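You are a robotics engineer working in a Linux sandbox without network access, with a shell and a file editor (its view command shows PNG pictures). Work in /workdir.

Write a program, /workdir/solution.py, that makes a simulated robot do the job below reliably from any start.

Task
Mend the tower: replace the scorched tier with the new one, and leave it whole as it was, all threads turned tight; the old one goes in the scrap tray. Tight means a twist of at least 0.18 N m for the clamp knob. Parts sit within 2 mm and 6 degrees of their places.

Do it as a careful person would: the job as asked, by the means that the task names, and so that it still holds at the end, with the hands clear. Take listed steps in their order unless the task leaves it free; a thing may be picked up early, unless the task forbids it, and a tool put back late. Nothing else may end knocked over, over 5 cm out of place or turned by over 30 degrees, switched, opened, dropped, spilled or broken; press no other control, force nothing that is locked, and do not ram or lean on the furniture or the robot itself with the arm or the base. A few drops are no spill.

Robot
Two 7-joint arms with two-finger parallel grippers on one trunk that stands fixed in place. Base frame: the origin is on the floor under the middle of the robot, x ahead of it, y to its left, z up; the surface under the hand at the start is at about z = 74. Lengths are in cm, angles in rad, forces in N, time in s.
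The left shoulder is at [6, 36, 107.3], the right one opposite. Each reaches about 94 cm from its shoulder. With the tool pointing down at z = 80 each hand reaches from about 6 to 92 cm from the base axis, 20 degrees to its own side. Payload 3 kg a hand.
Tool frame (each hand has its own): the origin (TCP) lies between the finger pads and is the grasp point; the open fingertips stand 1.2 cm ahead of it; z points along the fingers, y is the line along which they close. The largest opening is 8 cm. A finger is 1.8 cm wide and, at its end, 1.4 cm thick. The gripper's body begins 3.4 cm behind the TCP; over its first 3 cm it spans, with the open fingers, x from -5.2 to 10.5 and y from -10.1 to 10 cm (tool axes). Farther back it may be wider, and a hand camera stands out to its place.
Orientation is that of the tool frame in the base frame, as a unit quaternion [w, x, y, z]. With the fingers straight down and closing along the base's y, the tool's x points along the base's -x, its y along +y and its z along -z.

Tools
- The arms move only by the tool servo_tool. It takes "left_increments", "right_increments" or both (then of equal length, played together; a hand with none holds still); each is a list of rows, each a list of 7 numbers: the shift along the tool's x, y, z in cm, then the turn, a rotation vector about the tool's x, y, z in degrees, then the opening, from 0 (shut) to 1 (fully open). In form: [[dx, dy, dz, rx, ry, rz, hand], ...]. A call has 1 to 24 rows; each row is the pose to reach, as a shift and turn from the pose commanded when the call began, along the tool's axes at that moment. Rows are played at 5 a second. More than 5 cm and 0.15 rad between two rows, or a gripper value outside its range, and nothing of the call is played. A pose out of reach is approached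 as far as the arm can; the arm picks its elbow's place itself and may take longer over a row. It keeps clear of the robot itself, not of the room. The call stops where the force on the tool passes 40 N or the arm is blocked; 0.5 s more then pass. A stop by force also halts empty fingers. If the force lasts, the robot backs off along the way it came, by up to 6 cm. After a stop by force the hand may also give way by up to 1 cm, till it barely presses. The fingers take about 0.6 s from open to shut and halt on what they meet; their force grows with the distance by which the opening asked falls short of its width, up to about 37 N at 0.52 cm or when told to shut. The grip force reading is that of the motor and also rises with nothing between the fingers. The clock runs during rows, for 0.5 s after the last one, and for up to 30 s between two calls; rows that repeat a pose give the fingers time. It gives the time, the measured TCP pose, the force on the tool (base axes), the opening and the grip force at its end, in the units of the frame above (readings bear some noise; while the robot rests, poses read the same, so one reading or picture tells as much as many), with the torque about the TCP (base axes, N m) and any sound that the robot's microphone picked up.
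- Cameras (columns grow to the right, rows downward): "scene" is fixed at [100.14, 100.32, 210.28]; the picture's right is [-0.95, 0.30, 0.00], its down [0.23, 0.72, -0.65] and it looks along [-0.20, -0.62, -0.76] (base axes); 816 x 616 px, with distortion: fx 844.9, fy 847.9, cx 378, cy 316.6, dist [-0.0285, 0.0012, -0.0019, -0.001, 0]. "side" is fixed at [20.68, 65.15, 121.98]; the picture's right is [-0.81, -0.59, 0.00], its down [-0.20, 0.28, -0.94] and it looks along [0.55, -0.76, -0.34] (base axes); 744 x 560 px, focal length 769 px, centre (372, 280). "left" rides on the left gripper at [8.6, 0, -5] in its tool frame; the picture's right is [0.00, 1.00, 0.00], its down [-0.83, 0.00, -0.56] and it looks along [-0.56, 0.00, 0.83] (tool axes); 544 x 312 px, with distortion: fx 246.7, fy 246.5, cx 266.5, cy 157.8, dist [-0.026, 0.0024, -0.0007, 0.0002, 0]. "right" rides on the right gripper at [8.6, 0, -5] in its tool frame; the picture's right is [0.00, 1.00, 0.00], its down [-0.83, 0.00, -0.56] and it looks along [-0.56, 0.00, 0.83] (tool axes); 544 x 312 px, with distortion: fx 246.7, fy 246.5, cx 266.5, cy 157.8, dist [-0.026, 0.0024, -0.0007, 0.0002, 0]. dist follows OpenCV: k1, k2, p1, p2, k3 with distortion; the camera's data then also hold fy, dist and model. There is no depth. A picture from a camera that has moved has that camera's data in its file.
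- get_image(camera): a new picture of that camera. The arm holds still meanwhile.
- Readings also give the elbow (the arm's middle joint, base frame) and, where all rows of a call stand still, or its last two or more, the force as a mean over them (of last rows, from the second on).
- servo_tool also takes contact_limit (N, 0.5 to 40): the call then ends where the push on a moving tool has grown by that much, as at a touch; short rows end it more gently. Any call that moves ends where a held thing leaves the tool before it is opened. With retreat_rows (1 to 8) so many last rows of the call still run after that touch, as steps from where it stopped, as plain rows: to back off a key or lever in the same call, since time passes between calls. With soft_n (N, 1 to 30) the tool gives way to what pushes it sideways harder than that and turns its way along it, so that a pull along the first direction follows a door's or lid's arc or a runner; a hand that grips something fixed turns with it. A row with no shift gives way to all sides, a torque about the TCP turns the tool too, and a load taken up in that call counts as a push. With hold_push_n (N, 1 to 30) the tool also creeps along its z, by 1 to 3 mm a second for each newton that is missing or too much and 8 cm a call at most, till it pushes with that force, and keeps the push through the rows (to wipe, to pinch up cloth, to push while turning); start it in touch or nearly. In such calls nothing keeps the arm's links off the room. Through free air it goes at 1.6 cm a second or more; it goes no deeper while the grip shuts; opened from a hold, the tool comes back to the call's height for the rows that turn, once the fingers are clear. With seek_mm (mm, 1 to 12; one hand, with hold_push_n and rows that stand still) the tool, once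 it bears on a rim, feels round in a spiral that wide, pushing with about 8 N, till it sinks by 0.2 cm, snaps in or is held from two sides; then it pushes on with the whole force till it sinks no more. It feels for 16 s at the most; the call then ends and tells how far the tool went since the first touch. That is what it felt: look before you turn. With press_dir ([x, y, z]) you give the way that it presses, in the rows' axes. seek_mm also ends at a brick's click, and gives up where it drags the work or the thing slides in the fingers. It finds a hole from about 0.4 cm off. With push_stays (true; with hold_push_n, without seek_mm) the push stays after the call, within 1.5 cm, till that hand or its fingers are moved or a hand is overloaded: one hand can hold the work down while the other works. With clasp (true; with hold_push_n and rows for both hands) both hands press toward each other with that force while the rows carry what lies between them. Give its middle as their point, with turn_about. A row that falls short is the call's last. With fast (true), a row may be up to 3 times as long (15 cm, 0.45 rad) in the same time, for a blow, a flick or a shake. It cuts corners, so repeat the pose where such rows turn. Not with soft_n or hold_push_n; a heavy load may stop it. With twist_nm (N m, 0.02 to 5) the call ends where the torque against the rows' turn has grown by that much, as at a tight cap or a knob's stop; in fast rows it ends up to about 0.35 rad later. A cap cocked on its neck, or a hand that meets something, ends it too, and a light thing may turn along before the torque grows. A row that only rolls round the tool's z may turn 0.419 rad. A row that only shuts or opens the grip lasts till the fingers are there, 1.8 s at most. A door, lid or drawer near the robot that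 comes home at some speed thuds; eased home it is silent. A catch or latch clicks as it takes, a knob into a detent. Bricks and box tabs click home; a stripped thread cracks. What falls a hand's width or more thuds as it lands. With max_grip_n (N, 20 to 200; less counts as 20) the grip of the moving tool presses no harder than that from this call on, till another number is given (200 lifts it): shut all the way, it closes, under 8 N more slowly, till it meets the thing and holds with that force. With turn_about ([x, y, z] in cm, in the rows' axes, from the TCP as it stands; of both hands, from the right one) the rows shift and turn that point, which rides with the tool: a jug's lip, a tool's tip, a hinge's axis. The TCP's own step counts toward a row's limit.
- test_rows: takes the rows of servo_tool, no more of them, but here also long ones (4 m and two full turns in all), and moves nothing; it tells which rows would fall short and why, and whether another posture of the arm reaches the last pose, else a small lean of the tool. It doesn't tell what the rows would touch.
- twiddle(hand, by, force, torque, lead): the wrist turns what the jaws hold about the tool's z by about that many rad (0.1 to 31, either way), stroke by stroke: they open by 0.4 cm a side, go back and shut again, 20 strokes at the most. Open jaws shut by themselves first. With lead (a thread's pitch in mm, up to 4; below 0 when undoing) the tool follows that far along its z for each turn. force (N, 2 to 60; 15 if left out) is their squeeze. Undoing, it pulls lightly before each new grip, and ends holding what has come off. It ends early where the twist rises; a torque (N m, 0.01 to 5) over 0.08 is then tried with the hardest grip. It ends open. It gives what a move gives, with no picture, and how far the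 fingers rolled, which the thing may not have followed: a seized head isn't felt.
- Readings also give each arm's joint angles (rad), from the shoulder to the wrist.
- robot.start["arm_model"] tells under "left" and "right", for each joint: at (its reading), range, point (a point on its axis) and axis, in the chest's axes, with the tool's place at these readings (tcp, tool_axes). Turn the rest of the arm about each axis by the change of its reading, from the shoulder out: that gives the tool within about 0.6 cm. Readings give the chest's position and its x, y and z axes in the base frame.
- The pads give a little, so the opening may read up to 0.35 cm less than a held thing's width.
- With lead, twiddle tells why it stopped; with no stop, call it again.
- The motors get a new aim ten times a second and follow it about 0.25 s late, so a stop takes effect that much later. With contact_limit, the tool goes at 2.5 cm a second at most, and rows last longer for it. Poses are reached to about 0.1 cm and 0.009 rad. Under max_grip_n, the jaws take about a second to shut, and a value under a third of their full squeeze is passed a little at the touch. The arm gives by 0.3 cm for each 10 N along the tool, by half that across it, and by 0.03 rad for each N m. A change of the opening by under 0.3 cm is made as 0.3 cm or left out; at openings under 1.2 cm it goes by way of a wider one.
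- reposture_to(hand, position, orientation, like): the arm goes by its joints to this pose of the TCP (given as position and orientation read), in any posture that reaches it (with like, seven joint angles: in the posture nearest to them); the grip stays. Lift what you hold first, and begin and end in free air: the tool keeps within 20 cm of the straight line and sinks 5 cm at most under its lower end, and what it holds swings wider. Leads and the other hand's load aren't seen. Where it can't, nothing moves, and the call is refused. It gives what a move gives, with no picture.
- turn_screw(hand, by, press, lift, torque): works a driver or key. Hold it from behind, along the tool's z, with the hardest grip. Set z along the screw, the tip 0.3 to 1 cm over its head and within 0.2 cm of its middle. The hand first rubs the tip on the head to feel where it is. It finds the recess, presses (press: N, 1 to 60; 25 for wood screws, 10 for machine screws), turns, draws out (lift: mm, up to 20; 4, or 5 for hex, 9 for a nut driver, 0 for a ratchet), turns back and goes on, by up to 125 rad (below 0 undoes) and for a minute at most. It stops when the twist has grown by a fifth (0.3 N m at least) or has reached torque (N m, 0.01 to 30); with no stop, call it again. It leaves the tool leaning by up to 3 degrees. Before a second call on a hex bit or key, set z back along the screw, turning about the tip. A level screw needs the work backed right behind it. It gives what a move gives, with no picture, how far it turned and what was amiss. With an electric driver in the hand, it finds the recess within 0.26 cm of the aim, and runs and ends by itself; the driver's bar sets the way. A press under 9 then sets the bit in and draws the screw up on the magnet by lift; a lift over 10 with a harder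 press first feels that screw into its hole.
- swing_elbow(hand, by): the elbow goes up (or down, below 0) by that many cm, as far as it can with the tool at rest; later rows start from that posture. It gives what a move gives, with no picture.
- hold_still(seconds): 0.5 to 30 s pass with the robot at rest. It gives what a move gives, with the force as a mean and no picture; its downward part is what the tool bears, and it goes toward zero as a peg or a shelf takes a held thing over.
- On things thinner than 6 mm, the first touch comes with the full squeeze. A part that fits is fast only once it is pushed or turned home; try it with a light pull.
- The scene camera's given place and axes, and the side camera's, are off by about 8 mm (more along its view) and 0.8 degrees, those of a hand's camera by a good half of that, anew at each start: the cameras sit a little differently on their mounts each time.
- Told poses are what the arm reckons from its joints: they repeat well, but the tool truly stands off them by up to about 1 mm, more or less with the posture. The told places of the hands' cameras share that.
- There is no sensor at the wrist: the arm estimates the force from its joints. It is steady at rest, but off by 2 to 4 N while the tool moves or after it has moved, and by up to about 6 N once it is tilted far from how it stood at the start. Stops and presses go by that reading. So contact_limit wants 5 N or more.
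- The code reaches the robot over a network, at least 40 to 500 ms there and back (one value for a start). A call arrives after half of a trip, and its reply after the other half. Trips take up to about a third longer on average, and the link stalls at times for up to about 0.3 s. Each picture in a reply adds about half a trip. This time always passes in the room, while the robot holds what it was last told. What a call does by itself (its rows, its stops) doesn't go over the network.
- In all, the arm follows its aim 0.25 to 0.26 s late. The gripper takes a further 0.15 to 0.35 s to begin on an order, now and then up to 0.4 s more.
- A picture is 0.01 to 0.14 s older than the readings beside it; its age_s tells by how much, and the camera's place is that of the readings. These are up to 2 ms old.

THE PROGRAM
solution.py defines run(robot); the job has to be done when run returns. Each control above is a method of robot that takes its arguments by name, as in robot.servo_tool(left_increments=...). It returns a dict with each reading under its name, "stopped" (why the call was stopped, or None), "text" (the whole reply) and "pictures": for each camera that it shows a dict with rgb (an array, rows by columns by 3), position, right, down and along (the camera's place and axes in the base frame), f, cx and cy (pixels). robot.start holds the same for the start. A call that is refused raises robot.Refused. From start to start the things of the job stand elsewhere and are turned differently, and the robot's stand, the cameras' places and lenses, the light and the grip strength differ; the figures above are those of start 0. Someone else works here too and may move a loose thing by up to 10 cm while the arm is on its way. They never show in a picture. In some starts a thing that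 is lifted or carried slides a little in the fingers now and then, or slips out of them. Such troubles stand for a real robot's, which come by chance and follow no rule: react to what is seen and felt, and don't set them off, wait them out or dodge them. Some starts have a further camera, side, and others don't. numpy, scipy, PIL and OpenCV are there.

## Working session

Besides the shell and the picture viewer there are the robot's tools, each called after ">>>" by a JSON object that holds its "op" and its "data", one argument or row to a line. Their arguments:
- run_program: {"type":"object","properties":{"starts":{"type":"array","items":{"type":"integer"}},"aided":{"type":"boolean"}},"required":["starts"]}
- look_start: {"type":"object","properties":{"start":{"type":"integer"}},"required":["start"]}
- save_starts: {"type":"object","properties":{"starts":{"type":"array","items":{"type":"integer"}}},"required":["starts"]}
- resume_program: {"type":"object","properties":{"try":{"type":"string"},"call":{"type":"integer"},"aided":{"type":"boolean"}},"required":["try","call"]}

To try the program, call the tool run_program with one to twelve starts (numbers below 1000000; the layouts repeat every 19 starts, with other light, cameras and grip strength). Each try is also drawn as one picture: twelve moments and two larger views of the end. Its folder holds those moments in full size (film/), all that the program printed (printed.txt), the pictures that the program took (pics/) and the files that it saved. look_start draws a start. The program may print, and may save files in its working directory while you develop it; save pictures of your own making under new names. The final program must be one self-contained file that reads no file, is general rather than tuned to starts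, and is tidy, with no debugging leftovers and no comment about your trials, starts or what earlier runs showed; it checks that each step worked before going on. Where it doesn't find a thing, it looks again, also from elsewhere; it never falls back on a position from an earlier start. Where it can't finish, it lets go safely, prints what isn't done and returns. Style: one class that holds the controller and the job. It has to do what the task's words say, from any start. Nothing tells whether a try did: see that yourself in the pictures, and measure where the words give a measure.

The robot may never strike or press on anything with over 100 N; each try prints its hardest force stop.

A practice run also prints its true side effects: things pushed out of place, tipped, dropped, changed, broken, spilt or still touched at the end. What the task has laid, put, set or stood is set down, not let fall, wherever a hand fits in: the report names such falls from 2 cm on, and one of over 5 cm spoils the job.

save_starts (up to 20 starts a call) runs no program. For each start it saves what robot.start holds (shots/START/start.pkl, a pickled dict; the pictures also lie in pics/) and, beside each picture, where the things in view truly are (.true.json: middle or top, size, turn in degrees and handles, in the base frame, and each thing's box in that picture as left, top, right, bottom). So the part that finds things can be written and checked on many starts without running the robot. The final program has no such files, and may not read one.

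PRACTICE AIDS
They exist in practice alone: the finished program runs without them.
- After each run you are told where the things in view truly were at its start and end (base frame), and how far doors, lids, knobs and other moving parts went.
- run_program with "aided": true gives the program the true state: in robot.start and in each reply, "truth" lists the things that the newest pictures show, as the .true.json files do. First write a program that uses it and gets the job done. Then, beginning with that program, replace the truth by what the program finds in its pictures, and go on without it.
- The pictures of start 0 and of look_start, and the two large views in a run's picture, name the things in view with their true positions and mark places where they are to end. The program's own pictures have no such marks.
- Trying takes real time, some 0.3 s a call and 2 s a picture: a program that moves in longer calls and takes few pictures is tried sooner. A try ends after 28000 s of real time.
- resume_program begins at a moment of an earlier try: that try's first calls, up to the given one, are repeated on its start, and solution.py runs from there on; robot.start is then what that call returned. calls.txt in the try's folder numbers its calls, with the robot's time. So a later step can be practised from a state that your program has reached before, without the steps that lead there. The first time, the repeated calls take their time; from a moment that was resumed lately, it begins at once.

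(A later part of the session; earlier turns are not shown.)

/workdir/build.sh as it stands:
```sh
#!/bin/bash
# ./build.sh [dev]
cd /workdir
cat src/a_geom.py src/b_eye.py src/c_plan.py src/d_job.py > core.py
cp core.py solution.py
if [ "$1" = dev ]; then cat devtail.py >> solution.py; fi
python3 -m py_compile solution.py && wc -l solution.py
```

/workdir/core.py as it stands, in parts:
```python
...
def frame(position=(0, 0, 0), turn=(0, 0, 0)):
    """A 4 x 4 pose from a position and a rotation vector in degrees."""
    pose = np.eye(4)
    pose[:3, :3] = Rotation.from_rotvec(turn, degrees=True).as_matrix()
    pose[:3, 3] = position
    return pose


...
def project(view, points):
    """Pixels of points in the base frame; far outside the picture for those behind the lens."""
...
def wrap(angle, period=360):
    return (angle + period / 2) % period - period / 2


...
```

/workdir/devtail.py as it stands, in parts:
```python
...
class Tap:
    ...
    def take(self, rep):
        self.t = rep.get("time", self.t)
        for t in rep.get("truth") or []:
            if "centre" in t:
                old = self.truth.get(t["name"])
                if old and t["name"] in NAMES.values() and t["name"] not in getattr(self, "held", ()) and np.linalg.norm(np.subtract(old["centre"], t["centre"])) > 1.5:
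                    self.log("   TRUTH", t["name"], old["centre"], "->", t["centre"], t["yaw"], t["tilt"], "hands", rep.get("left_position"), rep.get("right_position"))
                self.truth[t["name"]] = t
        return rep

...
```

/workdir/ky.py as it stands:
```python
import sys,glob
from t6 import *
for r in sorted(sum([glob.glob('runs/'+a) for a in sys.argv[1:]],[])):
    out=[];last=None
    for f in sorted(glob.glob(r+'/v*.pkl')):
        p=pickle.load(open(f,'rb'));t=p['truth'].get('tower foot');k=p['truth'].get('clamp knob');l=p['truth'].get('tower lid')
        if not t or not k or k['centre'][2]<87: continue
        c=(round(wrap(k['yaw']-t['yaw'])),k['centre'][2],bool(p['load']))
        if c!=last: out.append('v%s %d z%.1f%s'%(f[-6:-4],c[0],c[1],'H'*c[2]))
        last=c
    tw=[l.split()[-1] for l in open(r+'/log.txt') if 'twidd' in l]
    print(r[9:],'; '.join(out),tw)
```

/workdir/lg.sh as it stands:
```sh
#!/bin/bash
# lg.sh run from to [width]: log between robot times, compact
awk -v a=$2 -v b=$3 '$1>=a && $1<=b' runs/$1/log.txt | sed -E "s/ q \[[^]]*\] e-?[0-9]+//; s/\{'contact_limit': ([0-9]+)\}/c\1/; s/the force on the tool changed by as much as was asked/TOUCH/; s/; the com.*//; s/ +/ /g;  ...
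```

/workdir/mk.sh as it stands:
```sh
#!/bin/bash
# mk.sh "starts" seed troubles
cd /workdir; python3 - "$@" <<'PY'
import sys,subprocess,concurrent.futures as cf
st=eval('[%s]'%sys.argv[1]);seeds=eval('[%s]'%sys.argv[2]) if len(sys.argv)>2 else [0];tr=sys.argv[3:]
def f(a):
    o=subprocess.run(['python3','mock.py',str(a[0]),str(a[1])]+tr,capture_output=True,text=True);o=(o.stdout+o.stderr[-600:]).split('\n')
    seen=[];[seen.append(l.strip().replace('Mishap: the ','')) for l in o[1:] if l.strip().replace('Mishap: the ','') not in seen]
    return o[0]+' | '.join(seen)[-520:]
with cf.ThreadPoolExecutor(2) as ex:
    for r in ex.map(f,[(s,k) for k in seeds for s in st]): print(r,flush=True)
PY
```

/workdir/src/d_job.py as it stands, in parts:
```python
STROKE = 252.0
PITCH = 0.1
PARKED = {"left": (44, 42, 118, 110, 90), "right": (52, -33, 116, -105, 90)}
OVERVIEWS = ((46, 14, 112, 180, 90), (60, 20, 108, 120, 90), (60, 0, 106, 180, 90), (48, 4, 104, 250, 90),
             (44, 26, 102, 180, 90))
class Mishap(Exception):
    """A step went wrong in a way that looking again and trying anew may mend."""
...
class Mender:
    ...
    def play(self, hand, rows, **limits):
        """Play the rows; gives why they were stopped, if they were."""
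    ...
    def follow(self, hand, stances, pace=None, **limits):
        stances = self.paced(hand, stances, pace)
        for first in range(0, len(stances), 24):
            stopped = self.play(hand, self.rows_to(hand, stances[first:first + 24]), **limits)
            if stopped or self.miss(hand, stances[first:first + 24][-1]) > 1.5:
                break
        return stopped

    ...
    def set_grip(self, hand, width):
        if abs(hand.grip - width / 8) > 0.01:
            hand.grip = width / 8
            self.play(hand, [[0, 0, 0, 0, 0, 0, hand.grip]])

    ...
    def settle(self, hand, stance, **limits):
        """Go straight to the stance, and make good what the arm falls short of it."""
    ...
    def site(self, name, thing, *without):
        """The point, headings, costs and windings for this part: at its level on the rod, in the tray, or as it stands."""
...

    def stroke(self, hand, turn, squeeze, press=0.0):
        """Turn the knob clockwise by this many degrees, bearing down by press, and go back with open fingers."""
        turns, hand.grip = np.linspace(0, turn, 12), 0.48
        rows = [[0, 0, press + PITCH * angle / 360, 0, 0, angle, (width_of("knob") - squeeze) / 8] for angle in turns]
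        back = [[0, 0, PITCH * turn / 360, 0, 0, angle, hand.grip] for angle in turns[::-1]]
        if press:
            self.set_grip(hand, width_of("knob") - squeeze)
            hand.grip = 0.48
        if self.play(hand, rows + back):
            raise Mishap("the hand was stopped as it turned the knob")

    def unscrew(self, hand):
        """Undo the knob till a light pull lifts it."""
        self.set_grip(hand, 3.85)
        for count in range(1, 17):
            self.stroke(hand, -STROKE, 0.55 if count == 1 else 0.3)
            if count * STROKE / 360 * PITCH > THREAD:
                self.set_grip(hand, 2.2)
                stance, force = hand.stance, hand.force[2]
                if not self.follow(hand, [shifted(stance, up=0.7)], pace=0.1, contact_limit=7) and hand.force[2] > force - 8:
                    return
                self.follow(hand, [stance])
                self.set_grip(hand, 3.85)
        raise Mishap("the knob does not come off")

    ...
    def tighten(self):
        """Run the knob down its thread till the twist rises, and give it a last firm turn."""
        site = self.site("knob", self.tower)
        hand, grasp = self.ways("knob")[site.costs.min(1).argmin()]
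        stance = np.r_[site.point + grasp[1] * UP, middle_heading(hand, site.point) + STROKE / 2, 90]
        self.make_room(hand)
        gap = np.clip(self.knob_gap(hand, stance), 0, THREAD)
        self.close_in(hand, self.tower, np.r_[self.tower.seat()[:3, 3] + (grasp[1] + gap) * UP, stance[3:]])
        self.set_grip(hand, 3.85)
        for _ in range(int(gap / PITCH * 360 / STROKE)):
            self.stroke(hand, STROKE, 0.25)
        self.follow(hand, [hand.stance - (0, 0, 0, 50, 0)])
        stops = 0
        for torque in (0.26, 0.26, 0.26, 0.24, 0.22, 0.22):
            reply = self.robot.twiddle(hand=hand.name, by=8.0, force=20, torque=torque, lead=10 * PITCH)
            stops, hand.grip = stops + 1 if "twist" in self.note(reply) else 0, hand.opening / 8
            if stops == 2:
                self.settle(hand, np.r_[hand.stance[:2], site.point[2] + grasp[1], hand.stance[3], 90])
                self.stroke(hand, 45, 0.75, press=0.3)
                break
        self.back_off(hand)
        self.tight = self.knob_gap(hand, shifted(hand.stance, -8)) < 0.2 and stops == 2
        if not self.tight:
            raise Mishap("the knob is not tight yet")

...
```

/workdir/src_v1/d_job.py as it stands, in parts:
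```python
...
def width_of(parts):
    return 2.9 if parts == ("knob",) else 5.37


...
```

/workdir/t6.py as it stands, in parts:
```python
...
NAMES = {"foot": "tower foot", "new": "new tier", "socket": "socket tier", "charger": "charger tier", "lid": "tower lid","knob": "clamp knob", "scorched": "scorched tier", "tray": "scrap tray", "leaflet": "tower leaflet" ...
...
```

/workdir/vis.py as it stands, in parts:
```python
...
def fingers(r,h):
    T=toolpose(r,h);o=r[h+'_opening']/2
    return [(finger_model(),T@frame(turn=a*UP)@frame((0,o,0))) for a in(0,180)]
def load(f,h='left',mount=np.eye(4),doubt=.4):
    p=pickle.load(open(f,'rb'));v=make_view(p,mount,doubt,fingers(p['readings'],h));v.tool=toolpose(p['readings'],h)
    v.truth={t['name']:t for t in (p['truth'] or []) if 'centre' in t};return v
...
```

```bash
cd /workdir; python3 ky.py '023*'; grep -c seek_mm runs/023*/log.txt; ./lg.sh 023_start32 430 600 230 | tail -42
```

```text
start20 v01 0 z88.1; v08 107 z90.4H; v68 152 z99.3H; v69 153 z91.3H; v70 152 z88.7; v78 97 z88.1 ['2.758', '0.035']
start23 v01 0 z88.1; v08 103 z90.5H; v74 117 z99.2H; v75 117 z91.2H; v76 115 z88.7; v82 57 z88.1 ['2.897', '0.035']
start31 v01 0 z88.1; v08 107 z90.4H; v72 131 z99.2H; v73 124 z91.2H; v74 124 z88.7; v78 59 z88.1 ['2.897', '0.035']
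start32 v01 0 z88.1; v08 107 z90.5H; v66 115 z90.8H; v67 116 z91.3H; v68 116 z88.7; v72 55 z88.1 ['2.793', '0.035']
start40 v01 0 z88.1; v08 103 z90.5H; v67 146 z99.2H; v68 146 z91.2H; v69 146 z88.7; v73 86 z88.1 ['7.645', '0.017']
start41 v01 0 z88.1; v08 105 z90.6H; v67 116 z99.3H; v68 116 z91.3H; v69 116 z88.7; v73 58 z88.1 ['2.758', '0.017']
runs/023_start20/log.txt:3
runs/023_start23/log.txt:2
runs/023_start31/log.txt:0
runs/023_start32/log.txt:2
runs/023_start40/log.txt:3
runs/023_start41/log.txt:2
 448 #225 l 11 [75.46, 11.06, 91.57] F [-0.6, -0.2, 0.2] T0.04 o 2.88 
 448 look v066 [75. 11. 92. 60. 90.] | HOLD n18 s1.00 d[0. -0.11 -0.06] r[-0.1 0.4 0. ] knob [0.04 0.02 -0.09] y36; foot [-0.11 0.01 -0.02] y-0 n211 s0.94 e0.12*; tray [0. -0.32 -0.1 ] y-0 n58 s0.83 e0.31
 451 #227 l 4 [81.85, 13.16, 92.07] F [0.4, 0.3, 1.2] T-0.12 o 2.88 
 451 look v067 [82. 13. 92. 60. 90.] | HOLD n18 s1.00 d[0.03 -0.09 -0.02] r[0.1 2. 0. ] knob [0.03 0.02 -0.09] y35; foot [-0.07 0.01 -0.02] y0 n275 s0.93 e0.13*; tray [0. -0.32 -0.1 ] y-0 n39 s0.97 e0.40
 452 #229 l 1 [81.89, 13.12, 90.58] F [2.7, -1.1, 0.6] T-0.13 o 2.88 
 454 #230 l 4 c7 [82.06, 13.15, 89.5] F [0.3, 0.3, 0.7] T0.01 o 2.88 TOUCH; the c 
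 454 lowered gap -0.06 knob [0.04 0.02 -0.06] y35
 456 #231 l 1 [81.96, 13.21, 89.5] F [0.7, -0.8, -0.1] T0.04 o 4.68 
 457 #232 l 5 [81.88, 13.16, 97.5] F [-0.3, -1.8, -3.4] T0.04 o 4.68 
 457 look v068 [82. 13. 98. 60. 90.] | foot [-0.07 0.01 -0.02] y0 n215 s0.83 e0.15; tray [0. -0.32 -0.1 ] y-0 n95 s0.85 e0.32; scor [-0.05 0.07 0.05] y0 n73 s0.82 e0.31
 464 #234 l 24 [78.44, 14.88, 94.79] F [-0.1, -0.6, 0.7] T0.00 o 4.68 
 465 #235 l 4 [77.92, 15.03, 94.54] F [1.2, -0.6, -1.7] T-0.04 o 4.68 
 465 look v069 [78. 15. 95. -116. 90.] | foot [-0.15 -0.04 -0.02] y0 n311 s0.84 e0.14*
 465 knob gap 0.62 [82.0, 13.1, 88.7] yaw 115.0 -1.0
 467 #237 l 1 [77.94, 15.03, 94.43] F [0.6, 0.3, -1.6] T0.04 o 8.0 
 468 #238 l 1 [77.79, 15.08, 91.49] F [0.9, -0.6, -1.1] T-0.01 o 8.0 
 468 look v070 [78. 15. 91. -116. 90.] | foot [-0.13 -0.03 -0.02] y0 n353 s0.84 e0.13*
 471 #240 l 6 [81.83, 13.14, 97.47] F [0.7, -0.5, 1.6] T-0.05 o 8.0 
 472 #241 l 2 [81.82, 13.01, 94.0] F [-0.4, -0.1, 0.0] T0.09 o 8.0 
 472 look v071 [82. 13. 94. -116. 90.] | foot [-0.13 -0.03 -0.02] y0 n276 s0.79 e0.14
 476 #243 l 2 c12 [81.87, 13.06, 89.46] F [-0.6, 0.0, -1.1] T0.06 o 8.0 
 477 #244 l 1 [81.87, 13.04, 89.45] F [-0.3, 0.1, -1.1] T0.06 o 3.91 
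 484 #245 l 24 [81.93, 13.08, 89.5] F [0.6, 0.8, -0.6] T0.04 o 3.91 
 490 #246 l 24 [81.91, 13.03, 89.37] F [1.4, -1.2, -1.2] T-0.03 o 3.81 
 496 #247 l 24 [81.88, 13.08, 89.32] F [0.8, -0.9, -0.5] T0.10 o 3.81 
 502 #248 l 24 [81.91, 13.05, 89.18] F [0.4, -1.6, -2.0] T-0.02 o 3.84 
 508 #249 l 24 [81.95, 13.08, 89.12] F [-0.2, 0.3, -1.1] T0.05 o 3.81 
 514 #250 l 24 [81.86, 13.04, 89.03] F [1.9, -1.8, -1.9] T0.17 o 3.81 
 520 #251 l 24 [81.95, 13.04, 89.05] F [0.5, -2.4, -0.5] T0.03 o 3.81 
 527 #252 l 24 [81.96, 13.06, 88.87] F [0.7, -0.1, -1.5] T-0.08 o 3.81 
 530 #253 l 9 [81.93, 13.08, 88.91] F [1.4, -0.9, 0.2] T0.00 o 3.81 
 547 #254 twidd l 0 {'by': 8.0, 'force': 20, 'torque': 0.26, 'lead': 1.0} [82.01, 13.45, 88.9] F [-0.3, 0.1, -0.8] T-0.01 o 4.53 the twist at the wrist rose to the torque asked for 2.793
 559 #255 twidd l 0 {'by': 8.0, 'force': 20, 'torque': 0.26, 'lead': 1.0} [82.03, 13.49, 88.9] F [2.2, -0.1, -1.0] T-0.11 o 4.53 the twist at the wrist rose to the torque asked for 0.035
 560 #256 l 1 [82.03, 13.5, 88.87] F [-0.1, -2.5, -0.2] T-0.06 o 4.53 
 562 #257 l 1 [82.03, 13.49, 88.91] F [-2.2, -2.0, 1.4] T-0.10 o 2.91 
 568 #258 l 24 [82.02, 13.48, 88.86] F [0.5, -1.1, -1.1] T-0.04 o 3.84 
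 569 #259 l 1 [82.02, 13.49, 88.85] F [0.5, -1.1, -0.9] T-0.03 o 5.64 
 571 #260 l 6 [82.0, 13.49, 99.39] F [1.4, 0.0, -1.1] T0.02 o 5.64 
 573 #261 l 7 [75.66, 10.98, 93.42] F [-0.1, -1.3, 0.6] T-0.03 o 5.64 
 573 look v072 [76. 11. 93. 63. 90.] | foot [-0.07 -0.04 -0.02] y-0 n174 s0.72 e0.13*; tray [0. -0.32 -0.1 ] y-0 n117 s0.91 e0.26; scor [-0.05 0.07 0.05] y0 n127 s0.92 e0.26
 573 knob gap -0.02 [82.1, 13.5, 88.1] yaw 50.0 -5.0
 578 #263 l 14 [43.91, 42.0, 117.86] F [0.1, -1.7, 0.1] T-0.04 o 5.64 
```

View /workdir/runs/023_start32/film.png

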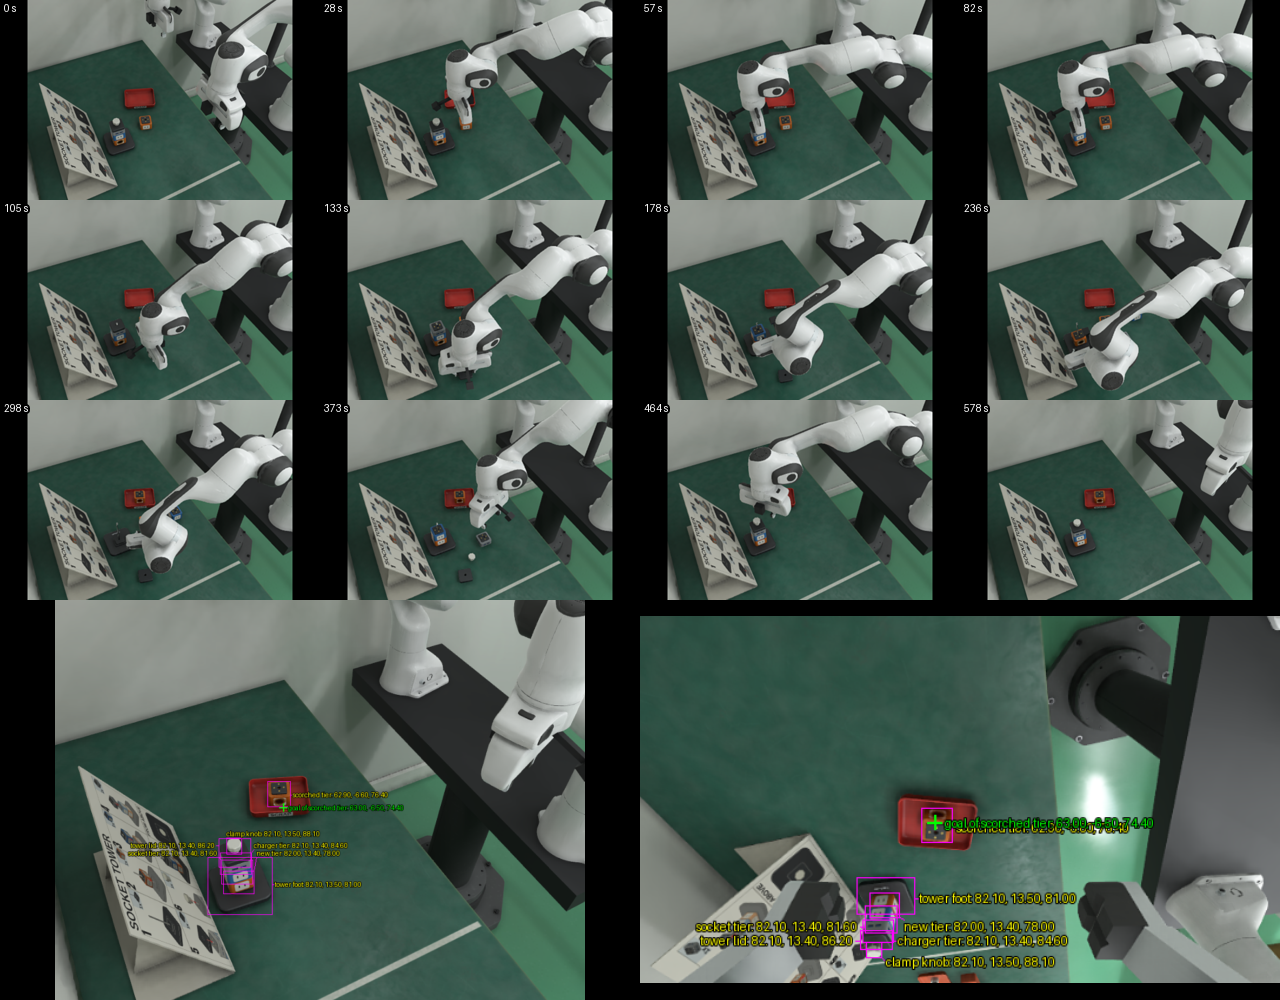

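```bash
cd /workdir && for s in 20 23 31 32 40 41; do echo "== $s"; ./lg.sh 023_start$s 0 999 200 | grep -E "seek_mm|lowered|MISHAP|SLID|TRUTH" | grep -v "lowered gap -0.[01]" | sed -E "s/\{'hold_push_n': 8, //" | grep -v TRUTH | cut -c1-190; done
```

```text
== 20
 96 lowered gap 0.01 knob [0.13 0. 0.01] y-31
 119 lowered gap 0.02 lid [0.01 -0.06 -0.03] y0
 141 lowered gap 0.00 char [-0.04 -0.1 -0.05] y0
 286 lowered gap 11.40 new [0.09 -0.01 0.05] y-0
 296 #149 l 2 'seek_mm': 4.0} [66.79, 8.55, 82.09] F [0.6, -0.3, 0.2] T0.07 o 5.37 
 299 lowered gap 0.02 new [0.03 -0.07 -0.03] y-0
 394 lowered gap 1.67 lid [-0.07 -0.06 -0.08] y-0
 397 #218 l 2 'seek_mm': 4.0} [67.66, 8.51, 87.12] F [-0.2, 0.3, 3.7] T0.25 o 5.36 it sank and bears again, or is held from two sides
 422 lowered gap 0.44 knob [-0.07 -0.02 -0.16] y-1
 425 #239 l 2 'seek_mm': 4.0} [67.57, 8.42, 89.38] F [1.5, 0.6, 1.5] T0.25 o 2.87 it sank and bears again, or is held from two sides
== 23
 104 lowered gap 0.07 knob [0.12 0.05 0.07] y40
 131 lowered gap 0.02 lid [0.15 0.09 -0.03] y-0
 193 lowered gap 0.01 sock [0.09 0.02 -0.04] y0
 229 lowered gap 0.04 scor [0.24 0.19 -0.01] y0
 312 MISHAP the new part has been moved
 347 lowered gap 0.05 new [0. 0.04 -0. ] y0
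 431 lowered gap 6.70 sock [0.09 0.01 0.05] y-0
 439 #205 l 2 'seek_mm': 2.5} [69.53, 10.83, 82.36] F [3.0, -4.3, 1.6] T0.32 o 5.37 it sank and bears again, or is held from two sides
 440 lowered gap 0.01 sock [0.11 0.03 0.06] y-1
 480 lowered gap 0.02 char [0.13 0.16 -0.03] y0
 539 lowered gap 0.45 knob [0.1 0.07 -0.05] y40
 545 #268 l 2 'seek_mm': 4.0} [70.01, 10.12, 89.42] F [-1.9, 0.6, 1.8] T-0.05 o 2.89 it sank and bears again, or is held from two sides
== 31
 96 lowered gap 0.07 knob [0.05 0.04 0.07] y-16
 120 lowered gap 0.01 lid [0.04 0.19 0.06] y-1
 142 lowered gap 0.03 char [0.03 0.05 0.08] y-0
 170 lowered gap 0.03 sock [0.03 -0.01 -0.02] y0
 196 lowered gap 0.02 scor [0.04 0.03 -0.03] y-0
 246 lowered gap 0.01 scor [0.01 0.08 -0.03] y-0
 264 MISHAP the new part has been moved
 297 lowered gap 0.02 new [-0.02 0.06 -0.03] y-0
 350 lowered gap 0.04 char [-0.06 0.03 -0.01] y-1
 375 lowered gap 0.01 lid [0.03 0.17 -0.04] y0
== 32
 107 lowered gap 0.00 knob [0.02 -0.05 0. ] y-25
 136 lowered gap 0.04 lid [0.07 0.05 0.09] y0
 163 lowered gap 0.00 char [-0.04 -0.02 -0.05] y0
 197 MISHAP the socket part slipped out of the left hand
 255 lowered gap 0.00 scor [0.01 -0.18 -0.05] y0
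 285 lowered gap 0.01 scor [0.03 0.04 -0.03] y0
 321 lowered gap 10.30 new [-0.05 -0.13 0.05] y-0
 330 #150 l 2 'seek_mm': 2.5} [81.99, 13.96, 81.04] F [-1.5, 1.0, 1.6] T0.36 o 5.39 
 332 lowered gap 0.01 new [-0.02 -0.19 -0.04] y-0
 362 lowered gap 0.05 sock [-0.03 -0.08 -0. ] y-1
 390 look v055 [82. 13. 92. 89. 90.] | HOLD n156 s0.88 d[-0.05 -0.1 0.59] r[-0.3 -0.7 -0.1] SLID char [0.03 -0.06 -0.09] y0; foot [-0.14 -0.06 -0.01] y-0 n323 s0.85 e0.13; tray [0. -0.32 -0.
 396 lowered gap 2.99 char [0.03 -0.01 -0.06] y-0 tilt0/2
 400 #191 l 2 'seek_mm': 2.5} [82.0, 13.07, 85.85] F [0.8, 0.6, 0.2] T0.11 o 5.33 it sank and bears again, or is held from two sides
 430 lowered gap 0.02 lid [0.01 0.01 0.07] y0
== 40
 104 lowered gap 0.08 knob [-0.06 -0.04 0.08] y-30
 249 lowered gap 0.00 scor [0.03 -0. -0.05] y0
 316 lowered gap 11.43 new [0.01 -0.02 0.08] y1
 320 #148 l 2 'seek_mm': 4.0} [66.41, 11.02, 89.0] F [-2.8, 0.2, -0.7] T0.10 o 5.38 it sank and bears again, or is held from two sides
 323 lowered gap 10.26 new [-0. -0.04 0.01] y1
 336 #151 l 2 'seek_mm': 2.5} [66.4, 11.02, 80.99] F [-6.4, -1.3, -0.8] T0.19 o 5.38 
 339 lowered gap 0.02 new [-0.04 0. -0.03] y-0
 448 lowered gap 0.65 lid [-0.04 0.02 -0. ] y0
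 466 #215 l 2 'seek_mm': 2.5} [67.1, 11.12, 87.03] F [4.2, -1.7, 9.4] T-0.01 o 5.35 
== 41
 99 lowered gap 0.01 knob [0.09 -0.09 0.01] y-11
 202 lowered gap 0.01 sock [-0.04 -0.21 0.06] y0
 236 lowered gap 0.07 scor [0.01 0.04 0.02] y0
 262 lowered gap 0.05 scor [-0.05 0.06 0. ] y-0
 295 lowered gap 0.01 new [-0.06 0.03 -0.04] y0
 364 lowered gap 3.07 char [-0.13 0.02 0.02] y-0
 369 #186 r 2 'seek_mm': 2.5} [55.23, 0.59, 85.41] F [-0.7, 0.0, 2.0] T0.11 o 5.33 it sank and bears again, or is held from two sides
 370 lowered gap 0.00 char [-0.05 0.02 0.05] y-0
 402 lowered gap 0.64 lid [-0.06 0. -0.01] y-0
 406 #210 l 2 'seek_mm': 2.5} [55.22, 0.63, 86.99] F [-0.7, -2.6, 0.6] T0.11 o 5.33 it sank and bears again, or is held from two sides
```

```bash
cd /workdir && ./lg.sh 023_start32 0 600 260 | grep -B8 -A22 "slipped" | cut -c1-250
```

```text
 182 look v022 [82. 18. 84. -92. 30.] | foot [-0.19 -0.15 -0.01] y-1 n288 s0.83 e0.12*; new [-0.04 -0.06 0.05] y-0 n233 s0.89 e0.17*; tray [-0.22 -0.27 -0.1 ] y-1 n119 s0.84 e0.26; char [-0.05 0.03 0.05] y-1 n30 s0.50 e0.41
 186 #81 l 2 c12 [81.97, 13.95, 82.37] F [-1.3, 0.4, 0.1] T0.09 o 8.0 
 187 #82 l 1 c12 [81.97, 13.98, 82.2] F [0.2, 1.5, 0.3] T0.18 o 8.0 
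 189 #83 l 1 [82.01, 14.01, 82.25] F [2.0, 2.6, 0.9] T0.24 o 5.36 
 192 #84 l 10 [81.95, 14.0, 91.91] F [-1.0, -0.4, -0.2] T0.14 o 5.36 
 192 look v023 [82. 14. 92. -92. 30.] | HOLD n104 s0.99 d[0.07 0.03 -0.18] r[0.2 -1.6 0.5] sock [0.02 -0.17 -0.05] y0; new [-0.05 -0.09 0.05] y-0 n165 s0.96 e0.18*; tray [-0.24 -0.23 -0.1 ] y-0 n160 s0.95 e0.24*
 192 plan socket left (30, 2.7) from -92 to spot [52. 9.] -90
 197 #86 l 15 [51.97, 10.18, 79.17] F [-3.2, -0.1, 3.3] T0.41 o 4.4 the held thing left the tool
 197 MISHAP the socket part slipped out of the left hand
 201 #87 l 15 [52.01, 9.12, 94.03] F [-0.8, 0.0, 0.4] T0.05 o 4.68 
 206 #89 l 16 [51.94, 9.1, 93.96] F [0.9, -2.1, -1.4] T0.01 o 4.68 
 210 #91 l 16 [51.95, 9.1, 94.0] F [1.5, -0.6, -1.7] T0.05 o 4.68 
 210 identify v026 ['foot [-0.19 -0.15 -0.01] y-1 e0.1', 'new [-0.05 -0.09 0.05] y-0 e0.2', 'tray [-0.24 -0.23 -0.1 ] y-0 e0.2', 'leaf [0.05 -0.32 -0.05] y0 e0.2', 'knob [-0.08 0. 0. ] y-20 e0.2', 'lid [-0.03 0.06 0.05] y0 e0.2', 'char [-0.05 0.03 0.
 210 plan scorched left (30, 2.7) from -92 to spot [49. -21.] -90
 210 pick scorched left [81.95 13.95 78.69 267.95 30. ] tilt 0
 222 #93 l 1 [51.96, 9.11, 94.0] F [1.8, -0.6, -2.2] T0.05 o 7.97 
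 224 #94 repos l 0 [51.93, 9.12, 93.97] F [2.4, -2.4, 0.0] T0.00 o 7.97 
 230 #95 l 24 [58.73, 18.01, 92.71] F [-0.1, 1.3, -2.0] T-0.04 o 7.97 
 234 #96 l 17 [77.73, 19.09, 80.69] F [-1.2, 0.3, 3.1] T0.26 o 7.97 
 234 look v027 [78. 19. 81. -92. 30.] | foot [-0.17 -0.18 -0.01] y-1 n254 s0.83 e0.12*; new [-0.05 -0.08 0.05] y-1 n232 s0.82 e0.15*; tray [-0.24 -0.23 -0.1 ] y-0 n68 s0.69 e0.27; char [-0.05 0.03 0.05] y-1 n71 s0.59 e0.16
 236 #98 l 2 [82.19, 23.01, 83.97] F [-2.6, -0.9, 2.8] T0.29 o 7.97 
 237 #99 l 4 [82.1, 17.79, 80.88] F [-1.4, 2.0, 0.2] T0.19 o 7.97 
 237 look v028 [82. 18. 81. -92. 30.] | foot [-0.16 -0.15 -0.01] y-1 n281 s0.90 e0.11*; new [-0.03 -0.06 0.05] y-0 n270 s0.78 e0.16*; tray [-0.24 -0.23 -0.1 ] y-0 n68 s0.66 e0.28
 240 #101 l 2 c12 [81.96, 13.96, 78.8] F [-1.8, 0.7, 2.5] T0.31 o 7.97 
 242 #102 l 1 [81.98, 13.97, 78.83] F [0.0, 1.4, 2.2] T0.29 o 5.36 
 246 #103 l 13 [81.95, 13.89, 92.06] F [-1.5, -0.5, -0.4] T0.22 o 5.36 
 246 look v029 [82. 14. 92. -92. 30.] | HOLD n103 s1.00 d[0.02 0.04 -0.25] r[-0. -1.4 0.3] scor [-0.08 -0.23 0. ] y0; new [-0.03 -0.06 0.05] y-0 n159 s0.96 e0.18; tray [-0.2 -0.15 -0.1 ] y-0 n160 s0.97 e0.24*; sock [-0.06 -0.05 0.05] y0 n63 s0.89 e0.
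 246 plan scorched left (30, 2.7) from -92 to spot [49. -21.] -90
 252 #105 l 22 [49.04, -19.96, 79.32] F [-2.6, 0.6, 1.3] T0.29 o 5.36 
 252 look v030 [49. -20. 79. -90. 30.] | HOLD n104 s1.00 d[0.11 0.02 -0.18] r[0. -1.5 0.3] scor [-0.06 -0.08 -0.04] y0
 254 #107 l 1 [49.11, -19.99, 78.66] F [-1.5, -0.8, 2.1] T0.35 o 5.36 
```

```bash
cd /workdir && ./lg.sh 023_start40 435 475 230; ./lg.sh 023_start40 305 342 230; ./lg.sh 023_start23 418 445 230; ./lg.sh 023_start32 312 338 230
```

```text
 436 #206 l 4 [61.01, -2.95, 78.51] F [0.4, -0.5, 1.3] T-0.36 o 5.35 
 436 look v060 [61. -3. 79. 30. 90.] | HOLD n72 s0.90 d[-0.07 0.08 0.12] r[-0.1 0.7 -0.3] lid [-0.07 -0.04 -0. ] y-1; foot [0.03 0.02 -0.03] y0 n28 s0.64 e0.20
 436 plan lid left (90, 1.5) from 30 to foot [67.33 11.02] 4
 440 #208 l 12 [67.25, 11.04, 97.53] F [-0.5, -2.0, 0.8] T-0.24 o 5.35 
 440 look v061 [67. 11. 98. 4. 90.] | HOLD n71 s0.77 d[0.03 0.11 0.1 ] r[0.6 0.8 0.6] lid [-0.12 0.04 0.02] y0; foot [0.03 -0.01 -0.03] y-0 n297 s0.90 e0.15*; tray [0.03 -0.05 -0.1 ] y-0 n20 s0.80 e1.47
 442 #210 l 4 [67.4, 10.92, 91.44] F [0.5, -0.8, 1.3] T0.04 o 5.35 
 442 look v062 [67. 11. 91. 4. 90.] | HOLD n71 s0.92 d[-0.02 0.1 0.1 ] r[-0.2 0.3 -0.2] lid [-0.08 0.03 0.03] y-0; foot [0.04 -0.03 -0.03] y0 n363 s0.76 e0.13*
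 444 #212 l 1 [67.31, 11.02, 89.97] F [0.2, -1.3, 1.1] T-0.01 o 5.35 
 447 #213 l 8 c7 [67.36, 11.01, 87.74] F [0.0, -0.1, 0.8] T-0.03 o 5.35 TOUCH; the c 
 448 #214 l 2 c7 [67.33, 11.01, 87.71] F [-0.2, -0.4, 0.4] T0.01 o 5.35 TOUCH; the c 
 448 lowered gap 0.65 lid [-0.04 0.02 -0. ] y0
 466 #215 l 2 {'hold_push_n': 8, 'seek_mm': 2.5} [67.1, 11.12, 87.03] F [4.2, -1.7, 9.4] T-0.01 o 5.35 
 467 #216 l 1 c7 [67.11, 11.12, 87.03] F [2.8, -2.0, 9.3] T0.00 o 5.35 
 467 lowered gap -0.03 lid [-0.05 0.02 0.02] y0
 469 #217 l 1 [67.1, 11.11, 87.02] F [-0.1, -1.0, 0.8] T-0.06 o 7.15 
 471 #218 l 6 [66.83, 11.17, 97.04] F [-1.2, -1.2, 0.8] T-0.19 o 7.15 
 471 look v063 [67. 11. 97. 3. 90.] | foot [0.04 -0.03 -0.03] y0 n239 s0.95 e0.14
 471 plan knob left (90, 2.0) from 30 to foot [67.34 10.97] 30
 471 pick knob left [76.05 20.71 76. 30. 90. ] tilt 0
 473 #220 l 1 [66.82, 11.2, 96.98] F [-1.5, -1.3, 0.4] T-0.05 o 7.95 
 475 #221 l 6 [76.09, 20.68, 86.57] F [0.4, -1.0, 1.7] T-0.11 o 7.95 
 475 look v064 [76. 21. 87. 30. 90.] | foot [0.04 -0.03 -0.03] y0 n366 s0.86 e0.17; tray [0.03 -0.05 -0.1 ] y-0 n36 s0.81 e0.57; knob [0. -0.07 0. ] y-25 n38 s1.00 e0.16*
 307 #141 l 10 [57.2, 5.95, 80.6] F [-3.0, -0.1, -1.5] T-0.14 o 5.38 
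 307 look v043 [57. 6. 81. 3. 30.] | HOLD n106 s1.00 d[0.03 0.11 0.03] r[-0. -1. 0.] new [0.01 0.01 0.07] y0; foot [0.13 -0.08 -0.02] y-1 n176 s0.81 e0.14*; tray [0.03 -0.05 -0.1 ] y-0 n39 s1.00 e0.38; knob [-0. -0.06 0. ] y-22 n4
 311 #143 l 9 [66.39, 10.88, 92.67] F [-2.2, 0.0, -2.2] T-0.05 o 5.38 
 311 look v044 [66. 11. 93. 3. 30.] | HOLD n106 s1.00 d[0.03 0.13 0.03] r[0.1 -0.8 0.2] new [-0. 0.04 0.04] y0; tray [0.03 -0.05 -0.1 ] y-0 n79 s0.90 e0.27; knob [-0. -0.06 0. ] y-22 n37 s0.89 e0.21; char [0.07 -0.14 0.05] y0 n221
 313 #145 l 1 [66.42, 10.79, 91.18] F [-2.8, -0.5, -1.1] T0.08 o 5.38 
 314 #146 l 24 c7 [66.42, 10.87, 89.99] F [-4.3, 1.2, -2.2] T0.04 o 5.38 TOUCH; the c 
 316 #147 l 24 c7 [66.5, 10.82, 90.11] F [-2.7, -0.1, -0.9] T-0.14 o 5.38 TOUCH; the c 
 316 lowered gap 11.43 new [0.01 -0.02 0.08] y1
 320 #148 l 2 {'hold_push_n': 8, 'seek_mm': 4.0} [66.41, 11.02, 89.0] F [-2.8, 0.2, -0.7] T0.10 o 5.38 it sank and bears again, or is held from two sides
 322 #149 l 22 c7 [66.41, 11.01, 89.0] F [-2.4, -0.4, 0.0] T0.08 o 5.38 TOUCH; the c 
 323 #150 l 22 c7 [66.39, 11.0, 88.94] F [-2.6, -1.1, -0.5] T0.14 o 5.38 TOUCH; the c 
 323 lowered gap 10.26 new [-0. -0.04 0.01] y1
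 336 #151 l 2 {'hold_push_n': 8, 'seek_mm': 2.5} [66.4, 11.02, 80.99] F [-6.4, -1.3, -0.8] T0.19 o 5.38 
 338 #152 l 6 c7 [66.37, 11.03, 78.98] F [-3.0, -1.4, -1.8] T0.23 o 5.38 TOUCH; the c 
 339 #153 l 1 c7 [66.35, 11.04, 78.69] F [-5.6, -1.1, 2.2] T0.17 o 5.38 
 339 lowered gap 0.02 new [-0.04 0. -0.03] y-0
 341 #154 l 1 [66.35, 11.05, 78.69] F [-2.9, -0.2, 0.1] T0.14 o 7.18 
 419 #196 l 4 [57.91, 18.97, 79.65] F [3.6, -4.6, -2.0] T0.13 o 5.37 
 419 look v055 [58. 19. 80. -75. 30.] | HOLD n106 s0.98 d[0.02 -0.09 -0.09] r[-0.2 -1.1 -0.6] sock [0.06 0.02 -0.05] y-0; foot [0.21 -0.04 -0.01] y-0 n388 s0.77 e0.13*; knob [0.28 0.09 0. ] y43 n17 s0.76 e0.29
 419 plan socket left (30, 2.7) from -75 to foot [70.01 9.96] -67
 422 #198 l 7 [70.13, 21.46, 84.38] F [2.9, -4.6, -0.7] T0.23 o 5.37 
 422 look v056 [70. 21. 84. -67. 30.] | HOLD n103 s1.00 d[0.04 -0.07 -0.03] r[-0.1 -1. -0.8] sock [0.11 0.05 -0.02] y-0; foot [0.28 0.01 -0.01] y-0 n286 s0.85 e0.14*; knob [0.28 0.09 0. ] y43 n40 s1.00 e0.25; char [0.14 -0.04 0.05
 425 #200 l 7 [69.76, 10.87, 92.75] F [3.1, -3.8, -1.1] T0.21 o 5.37 
 425 look v057 [70. 11. 93. -67. 30.] | HOLD n106 s1.00 d[0.02 -0.09 -0.01] r[-0.2 -1. -0.5] sock [0.04 0.07 0.04] y0; tray [0.14 -0.23 -0.1 ] y0 n96 s0.92 e0.27; knob [0.28 0.09 0. ] y43 n38 s0.97 e0.21; char [0.14 -0.04 0.05] y1
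 427 #202 l 1 [69.74, 10.92, 91.2] F [3.5, -4.9, -0.6] T0.24 o 5.37 
 429 #203 l 19 c7 [69.63, 10.87, 90.06] F [3.4, -4.3, -1.1] T0.22 o 5.37 TOUCH; the c 
 431 #204 l 17 c7 [69.6, 10.91, 89.05] F [2.7, -5.1, -0.8] T0.29 o 5.37 TOUCH; the c 
 431 lowered gap 6.70 sock [0.09 0.01 0.05] y-0
 439 #205 l 2 {'hold_push_n': 8, 'seek_mm': 2.5} [69.53, 10.83, 82.36] F [3.0, -4.3, 1.6] T0.32 o 5.37 it sank and bears again, or is held from two sides
 440 #206 l 1 c7 [69.53, 10.83, 82.36] F [3.0, -4.0, 3.5] T0.29 o 5.37 
 440 lowered gap 0.01 sock [0.11 0.03 0.06] y-1
 441 #207 l 1 [69.54, 10.84, 82.24] F [3.0, -3.9, 1.1] T0.29 o 7.18 
 443 #208 l 6 [66.05, 19.22, 87.54] F [3.6, -4.2, -1.4] T0.13 o 7.18 
 443 look v058 [66. 19. 88. -67. 30.] | foot [0.24 -0.06 -0.01] y-0 n374 s0.88 e0.13*; tray [0.14 -0.23 -0.1 ] y0 n15 s1.00 e1.78; knob [0.28 0.09 0. ] y43 n37 s0.95 e0.23; char [0.14 -0.04 0.05] y1 n199 s0.97 e0.23
 443 plan charger left (90, 2.1) from 31 to foot [70.04 9.94] 23
 443 pick charger left [52.04 -9.14 76.1 30.96 90. ] tilt 0
 313 #143 l 4 [73.08, 19.28, 80.75] F [0.1, 1.5, 0.6] T0.25 o 5.39 
 313 look v042 [73. 19. 81. -92. 30.] | HOLD n104 s1.00 d[-0.01 0.05 -0.15] r[0.4 -1.6 0.4] new [0.05 -0.19 0.08] y-1; foot [-0.04 -0.17 -0.01] y-0 n140 s0.78 e0.13*; tray [-0.08 -0.01 -0.1 ] y-0 n66 s0.74 e0.25; char [-0.01 -0.16
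 316 #145 l 9 [81.97, 14.05, 92.7] F [-2.2, 1.3, 1.7] T0.19 o 5.39 
 316 look v043 [82. 14. 93. -91. 30.] | HOLD n99 s1.00 d[0.03 0.01 -0.21] r[0.7 -1.3 0.4] new [0.05 -0.13 0.03] y-0; tray [-0.08 -0.01 -0.1 ] y-0 n160 s0.92 e0.24; sock [-0.05 -0.14 0.05] y1 n73 s0.85 e0.26; scor [-0.05 0.07 0.05]
 318 #147 l 1 [81.95, 13.94, 91.26] F [-2.3, -2.2, 1.0] T0.42 o 5.39 
 320 #148 l 24 c7 [81.96, 13.95, 89.02] F [-0.7, -0.3, 1.8] T0.14 o 5.39 TOUCH; the c 
 321 #149 l 22 c7 [81.98, 13.95, 89.02] F [-2.2, -0.8, -0.4] T0.46 o 5.39 TOUCH; the c 
 321 lowered gap 10.30 new [-0.05 -0.13 0.05] y-0
 330 #150 l 2 {'hold_push_n': 8, 'seek_mm': 2.5} [81.99, 13.96, 81.04] F [-1.5, 1.0, 1.6] T0.36 o 5.39 
 332 #151 l 6 c7 [82.01, 13.99, 78.73] F [-0.6, -0.1, 2.9] T0.38 o 5.39 TOUCH; the c 
 332 lowered gap 0.01 new [-0.02 -0.19 -0.04] y-0
 333 #152 l 1 [82.0, 13.98, 78.72] F [-0.7, -0.6, 2.6] T0.36 o 7.19 
 335 #153 l 6 [82.24, 23.06, 84.01] F [-0.6, -0.5, -0.4] T0.36 o 7.19 
 335 look v044 [82. 23. 84. -91. 30.] | foot [-0.11 -0.16 -0.01] y-0 n312 s0.88 e0.13*; tray [-0.08 -0.01 -0.1 ] y-0 n74 s0.72 e0.30; char [-0.01 -0.16 0.05] y-2 n152 s0.82 e0.18
 335 plan socket left (30, 2.7) from -92 to foot [81.89 12.94] -91
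 335 pick socket left [52.19 11.46 76.7 267.64 30. ] tilt 0
 337 #155 l 1 [82.22, 23.02, 84.0] F [-0.7, -0.6, -0.2] T0.34 o 7.97 
```

```bash
cd /workdir && cat > crop.py <<'E'
"""crop.py out name size glob... : crops round a true thing, the nearest views"""
from t6 import *
out,name,N=sys.argv[1],sys.argv[2],int(sys.argv[3]);L=[]
for f in sorted(sum([glob.glob(a) for a in sys.argv[4:]],[])):
    p=pickle.load(open(f,'rb'));t=p['truth'].get(NAMES[name])
    if not t or (p['load'] and p['load'][0]==name): continue
    told=frame(p['position']);told[:3,:3]=np.c_[p['right'],p['down'],p['along']]
    v=SimpleNamespace(pose=told@p['mount'],dist=np.array(p['dist']),centre=np.array([p['cx'],p['cy']]),focal=np.array([p['f'],p['fy']]))
    c=np.array(t['centre']);px=project(v,c);d=np.linalg.norm(c-told[:3,3]);r=4.8*247/d
    if r*.8<px[0]<544-r*.8 and r*.7<px[1]<312-r*.7:
        w=told[:3,3]-c;L.append((d,f,p['rgb'],px,r,wrap(np.degrees(np.arctan2(w[1],w[0]))-t['yaw'])))
L.sort(key=lambda x:x[0]);L=sorted(L[:N],key=lambda x:x[-1]);ims=[]
for d,f,im,px,r,a in L:
    M=np.array([[r/130,0,px[0]-r],[0,r/130,px[1]-r]]);im=cv2.warpAffine(im[...,::-1],M,(260,260),flags=cv2.INTER_CUBIC|cv2.WARP_INVERSE_MAP)
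    cv2.putText(im,'%s %s az%d'%(f.split('/')[1][-2:],f[-7:-4],a),(3,14),0,.5,(0,255,255),1);ims.append(im)
while len(ims)%5: ims.append(0*ims[0])
cv2.imwrite(out,np.vstack([np.hstack(ims[i:i+5]) for i in range(0,len(ims),5)]))
E
python3 crop.py v/a.png new 15 'runs/023_start*/v0[0-4]*.pkl'; ls runs/023_start40/film | head -20
```

```text
00_0s.png
01_29s.png
02_59s.png
03_84s.png
04_108s.png
05_141s.png
06_191s.png
07_245s.png
08_307s.png
09_394s.png
10_492s.png
11_637s.png
```

View /workdir/v/a.png

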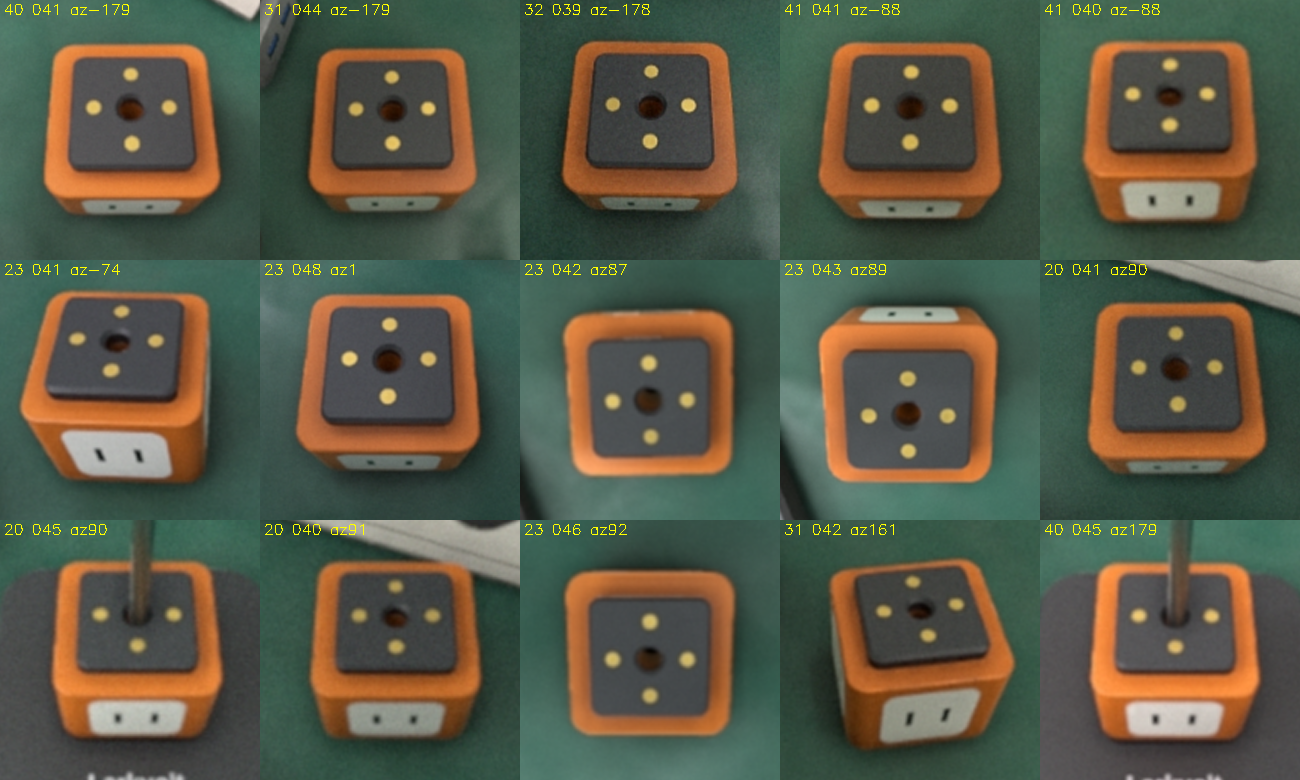

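```bash
cd /workdir && python3 - <<'E'
s=open('src/d_job.py').read()
a=s.index("    def stroke(");b=s.index("    def unscrew(")
s=s[:a]+'''    def stroke(self, hand, turn, squeeze):
        """Turn the knob clockwise by this many degrees, and go back with open fingers."""
        turns, hand.grip = np.linspace(0, turn, 12), AJAR / 8
        rows = [[0, 0, PITCH * angle / 360, 0, 0, angle, (width_of("knob") - squeeze) / 8] for angle in turns]
        back = [[0, 0, PITCH * turn / 360, 0, 0, angle, hand.grip] for angle in turns[::-1]]
        if self.play(hand, rows + back):
            raise Mishap("the hand was stopped as it turned the knob")

'''+s[b:]
s=s.replace("self.set_grip(hand, 3.85)","self.set_grip(hand, AJAR)").replace("PITCH = 0.1\n","PITCH = 0.1\nAJAR = 3.85\n")
s=s.replace('''                self.settle(hand, np.r_[hand.stance[:2], site.point[2] + grasp[1], hand.stance[3], 90])
                self.stroke(hand, 45, 0.75, press=0.3)
                break
''','''                self.settle(hand, np.r_[hand.stance[:2], site.point[2] + grasp[1], stance[3] - STROKE / 2, 90])
                self.set_grip(hand, width_of("knob") - 0.75)
                self.follow(hand, [hand.stance - (0, 0, 0.3, turn, 0) for turn in (0, 50)])
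                break
''')
open('src/d_job.py','w').write(s)
E
./build.sh dev && timeout 575 ./mk.sh "*range(14)" 1 jmsdt 2>&1 | cut -c1-700
```

```text
1606 solution.py
0 1 FAIL [(91, '(moved new)'), (126, '(moved knob)'), (208, '(slip scorched)'), (208, '(lies tilt 90)'), (252, '(slip scorched)'), (252, '(lies tilt 90)'), (253, 'HIT scorched by right hand')] orched part lies out of the hands' reach. | scorched part lies out of the hands' reach. | Not done: the scorched tier is not in the tray; the tower is not put together with the new tier; the knob is not tight. | robot 876 s, real 440 s, calls 398 | 
1 1 FAIL [(81, '(slip knob)'), (81, '(lies tilt 66)')] out of the hands' reach. | knob part lies out of the hands' reach. | Not done: the scorched tier is not in the tray; the tower is not put together with the new tier; the knob is not tight. | robot 828 s, real 282 s, calls 340 | 
2 1 OK  [(226, '(moved tray)'), (237, '(slip new)'), (237, '(lies tilt 180)'), (279, '(slide)'), (393, '(seek 0.30)'), (416, '(moved foot)'), (420, '(slip charger)'), (420, '(lies tilt 180)'), (454, '(slide)'), (600, '(seek 0.43)')] new part slipped out of the right hand. | foot part has been moved. | charger part slipped out of the left hand. | The tower is mended. | robot 712 s, real 81 s, calls 390 | 
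3 1 OK  [(115, '(moved tray)'), (261, '(slip new)'), (261, '(lies tilt 0)'), (266, 'HIT other arm'), (301, '(slide)'), (369, '(moved knob)')] new part slipped out of the left hand. | The tower is mended. | robot 544 s, real 58 s, calls 286 | 
4 1 OK  [(104, '(slip lid)'), (104, '(lies tilt 0)'), (130, '(moved foot)'), (197, '(slip scorched)'), (419, '(moved foot)')] lid part slipped out of the left hand. | foot part is no longer where it was. | scorched part slipped out of the left hand. | The tower is mended. | robot 553 s, real 77 s, calls 289 | 
5 1 OK  [(84, '(slip knob)'), (84, '(lies tilt 65)'), (168, '(moved tray)'), (177, '(slip lid)'), (177, '(lies tilt 180)'), (212, '(slide)'), (251, 'HIT table left'), (268, '(slide)'), (302, 'HIT table right'), (349, '(slide)'), (416, '(seek 0.26)'), (431, '(moved tray)'), (443, '(slide)'), (509, '(seek 0.21)')] knob part slipped out of the right hand. | lid part slipped out of the left hand. | scorched part has been moved. | The tower is mended. | robot 684 s, real 72 s, calls 327 | 
6 1 OK  [(190, '(moved charger)'), (307, '(slip charger)'), (307, '(lies tilt 180)'), (376, '(slide)')] charger part slipped out of the left hand. | The tower is mended. | robot 584 s, real 68 s, calls 325 | 
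```

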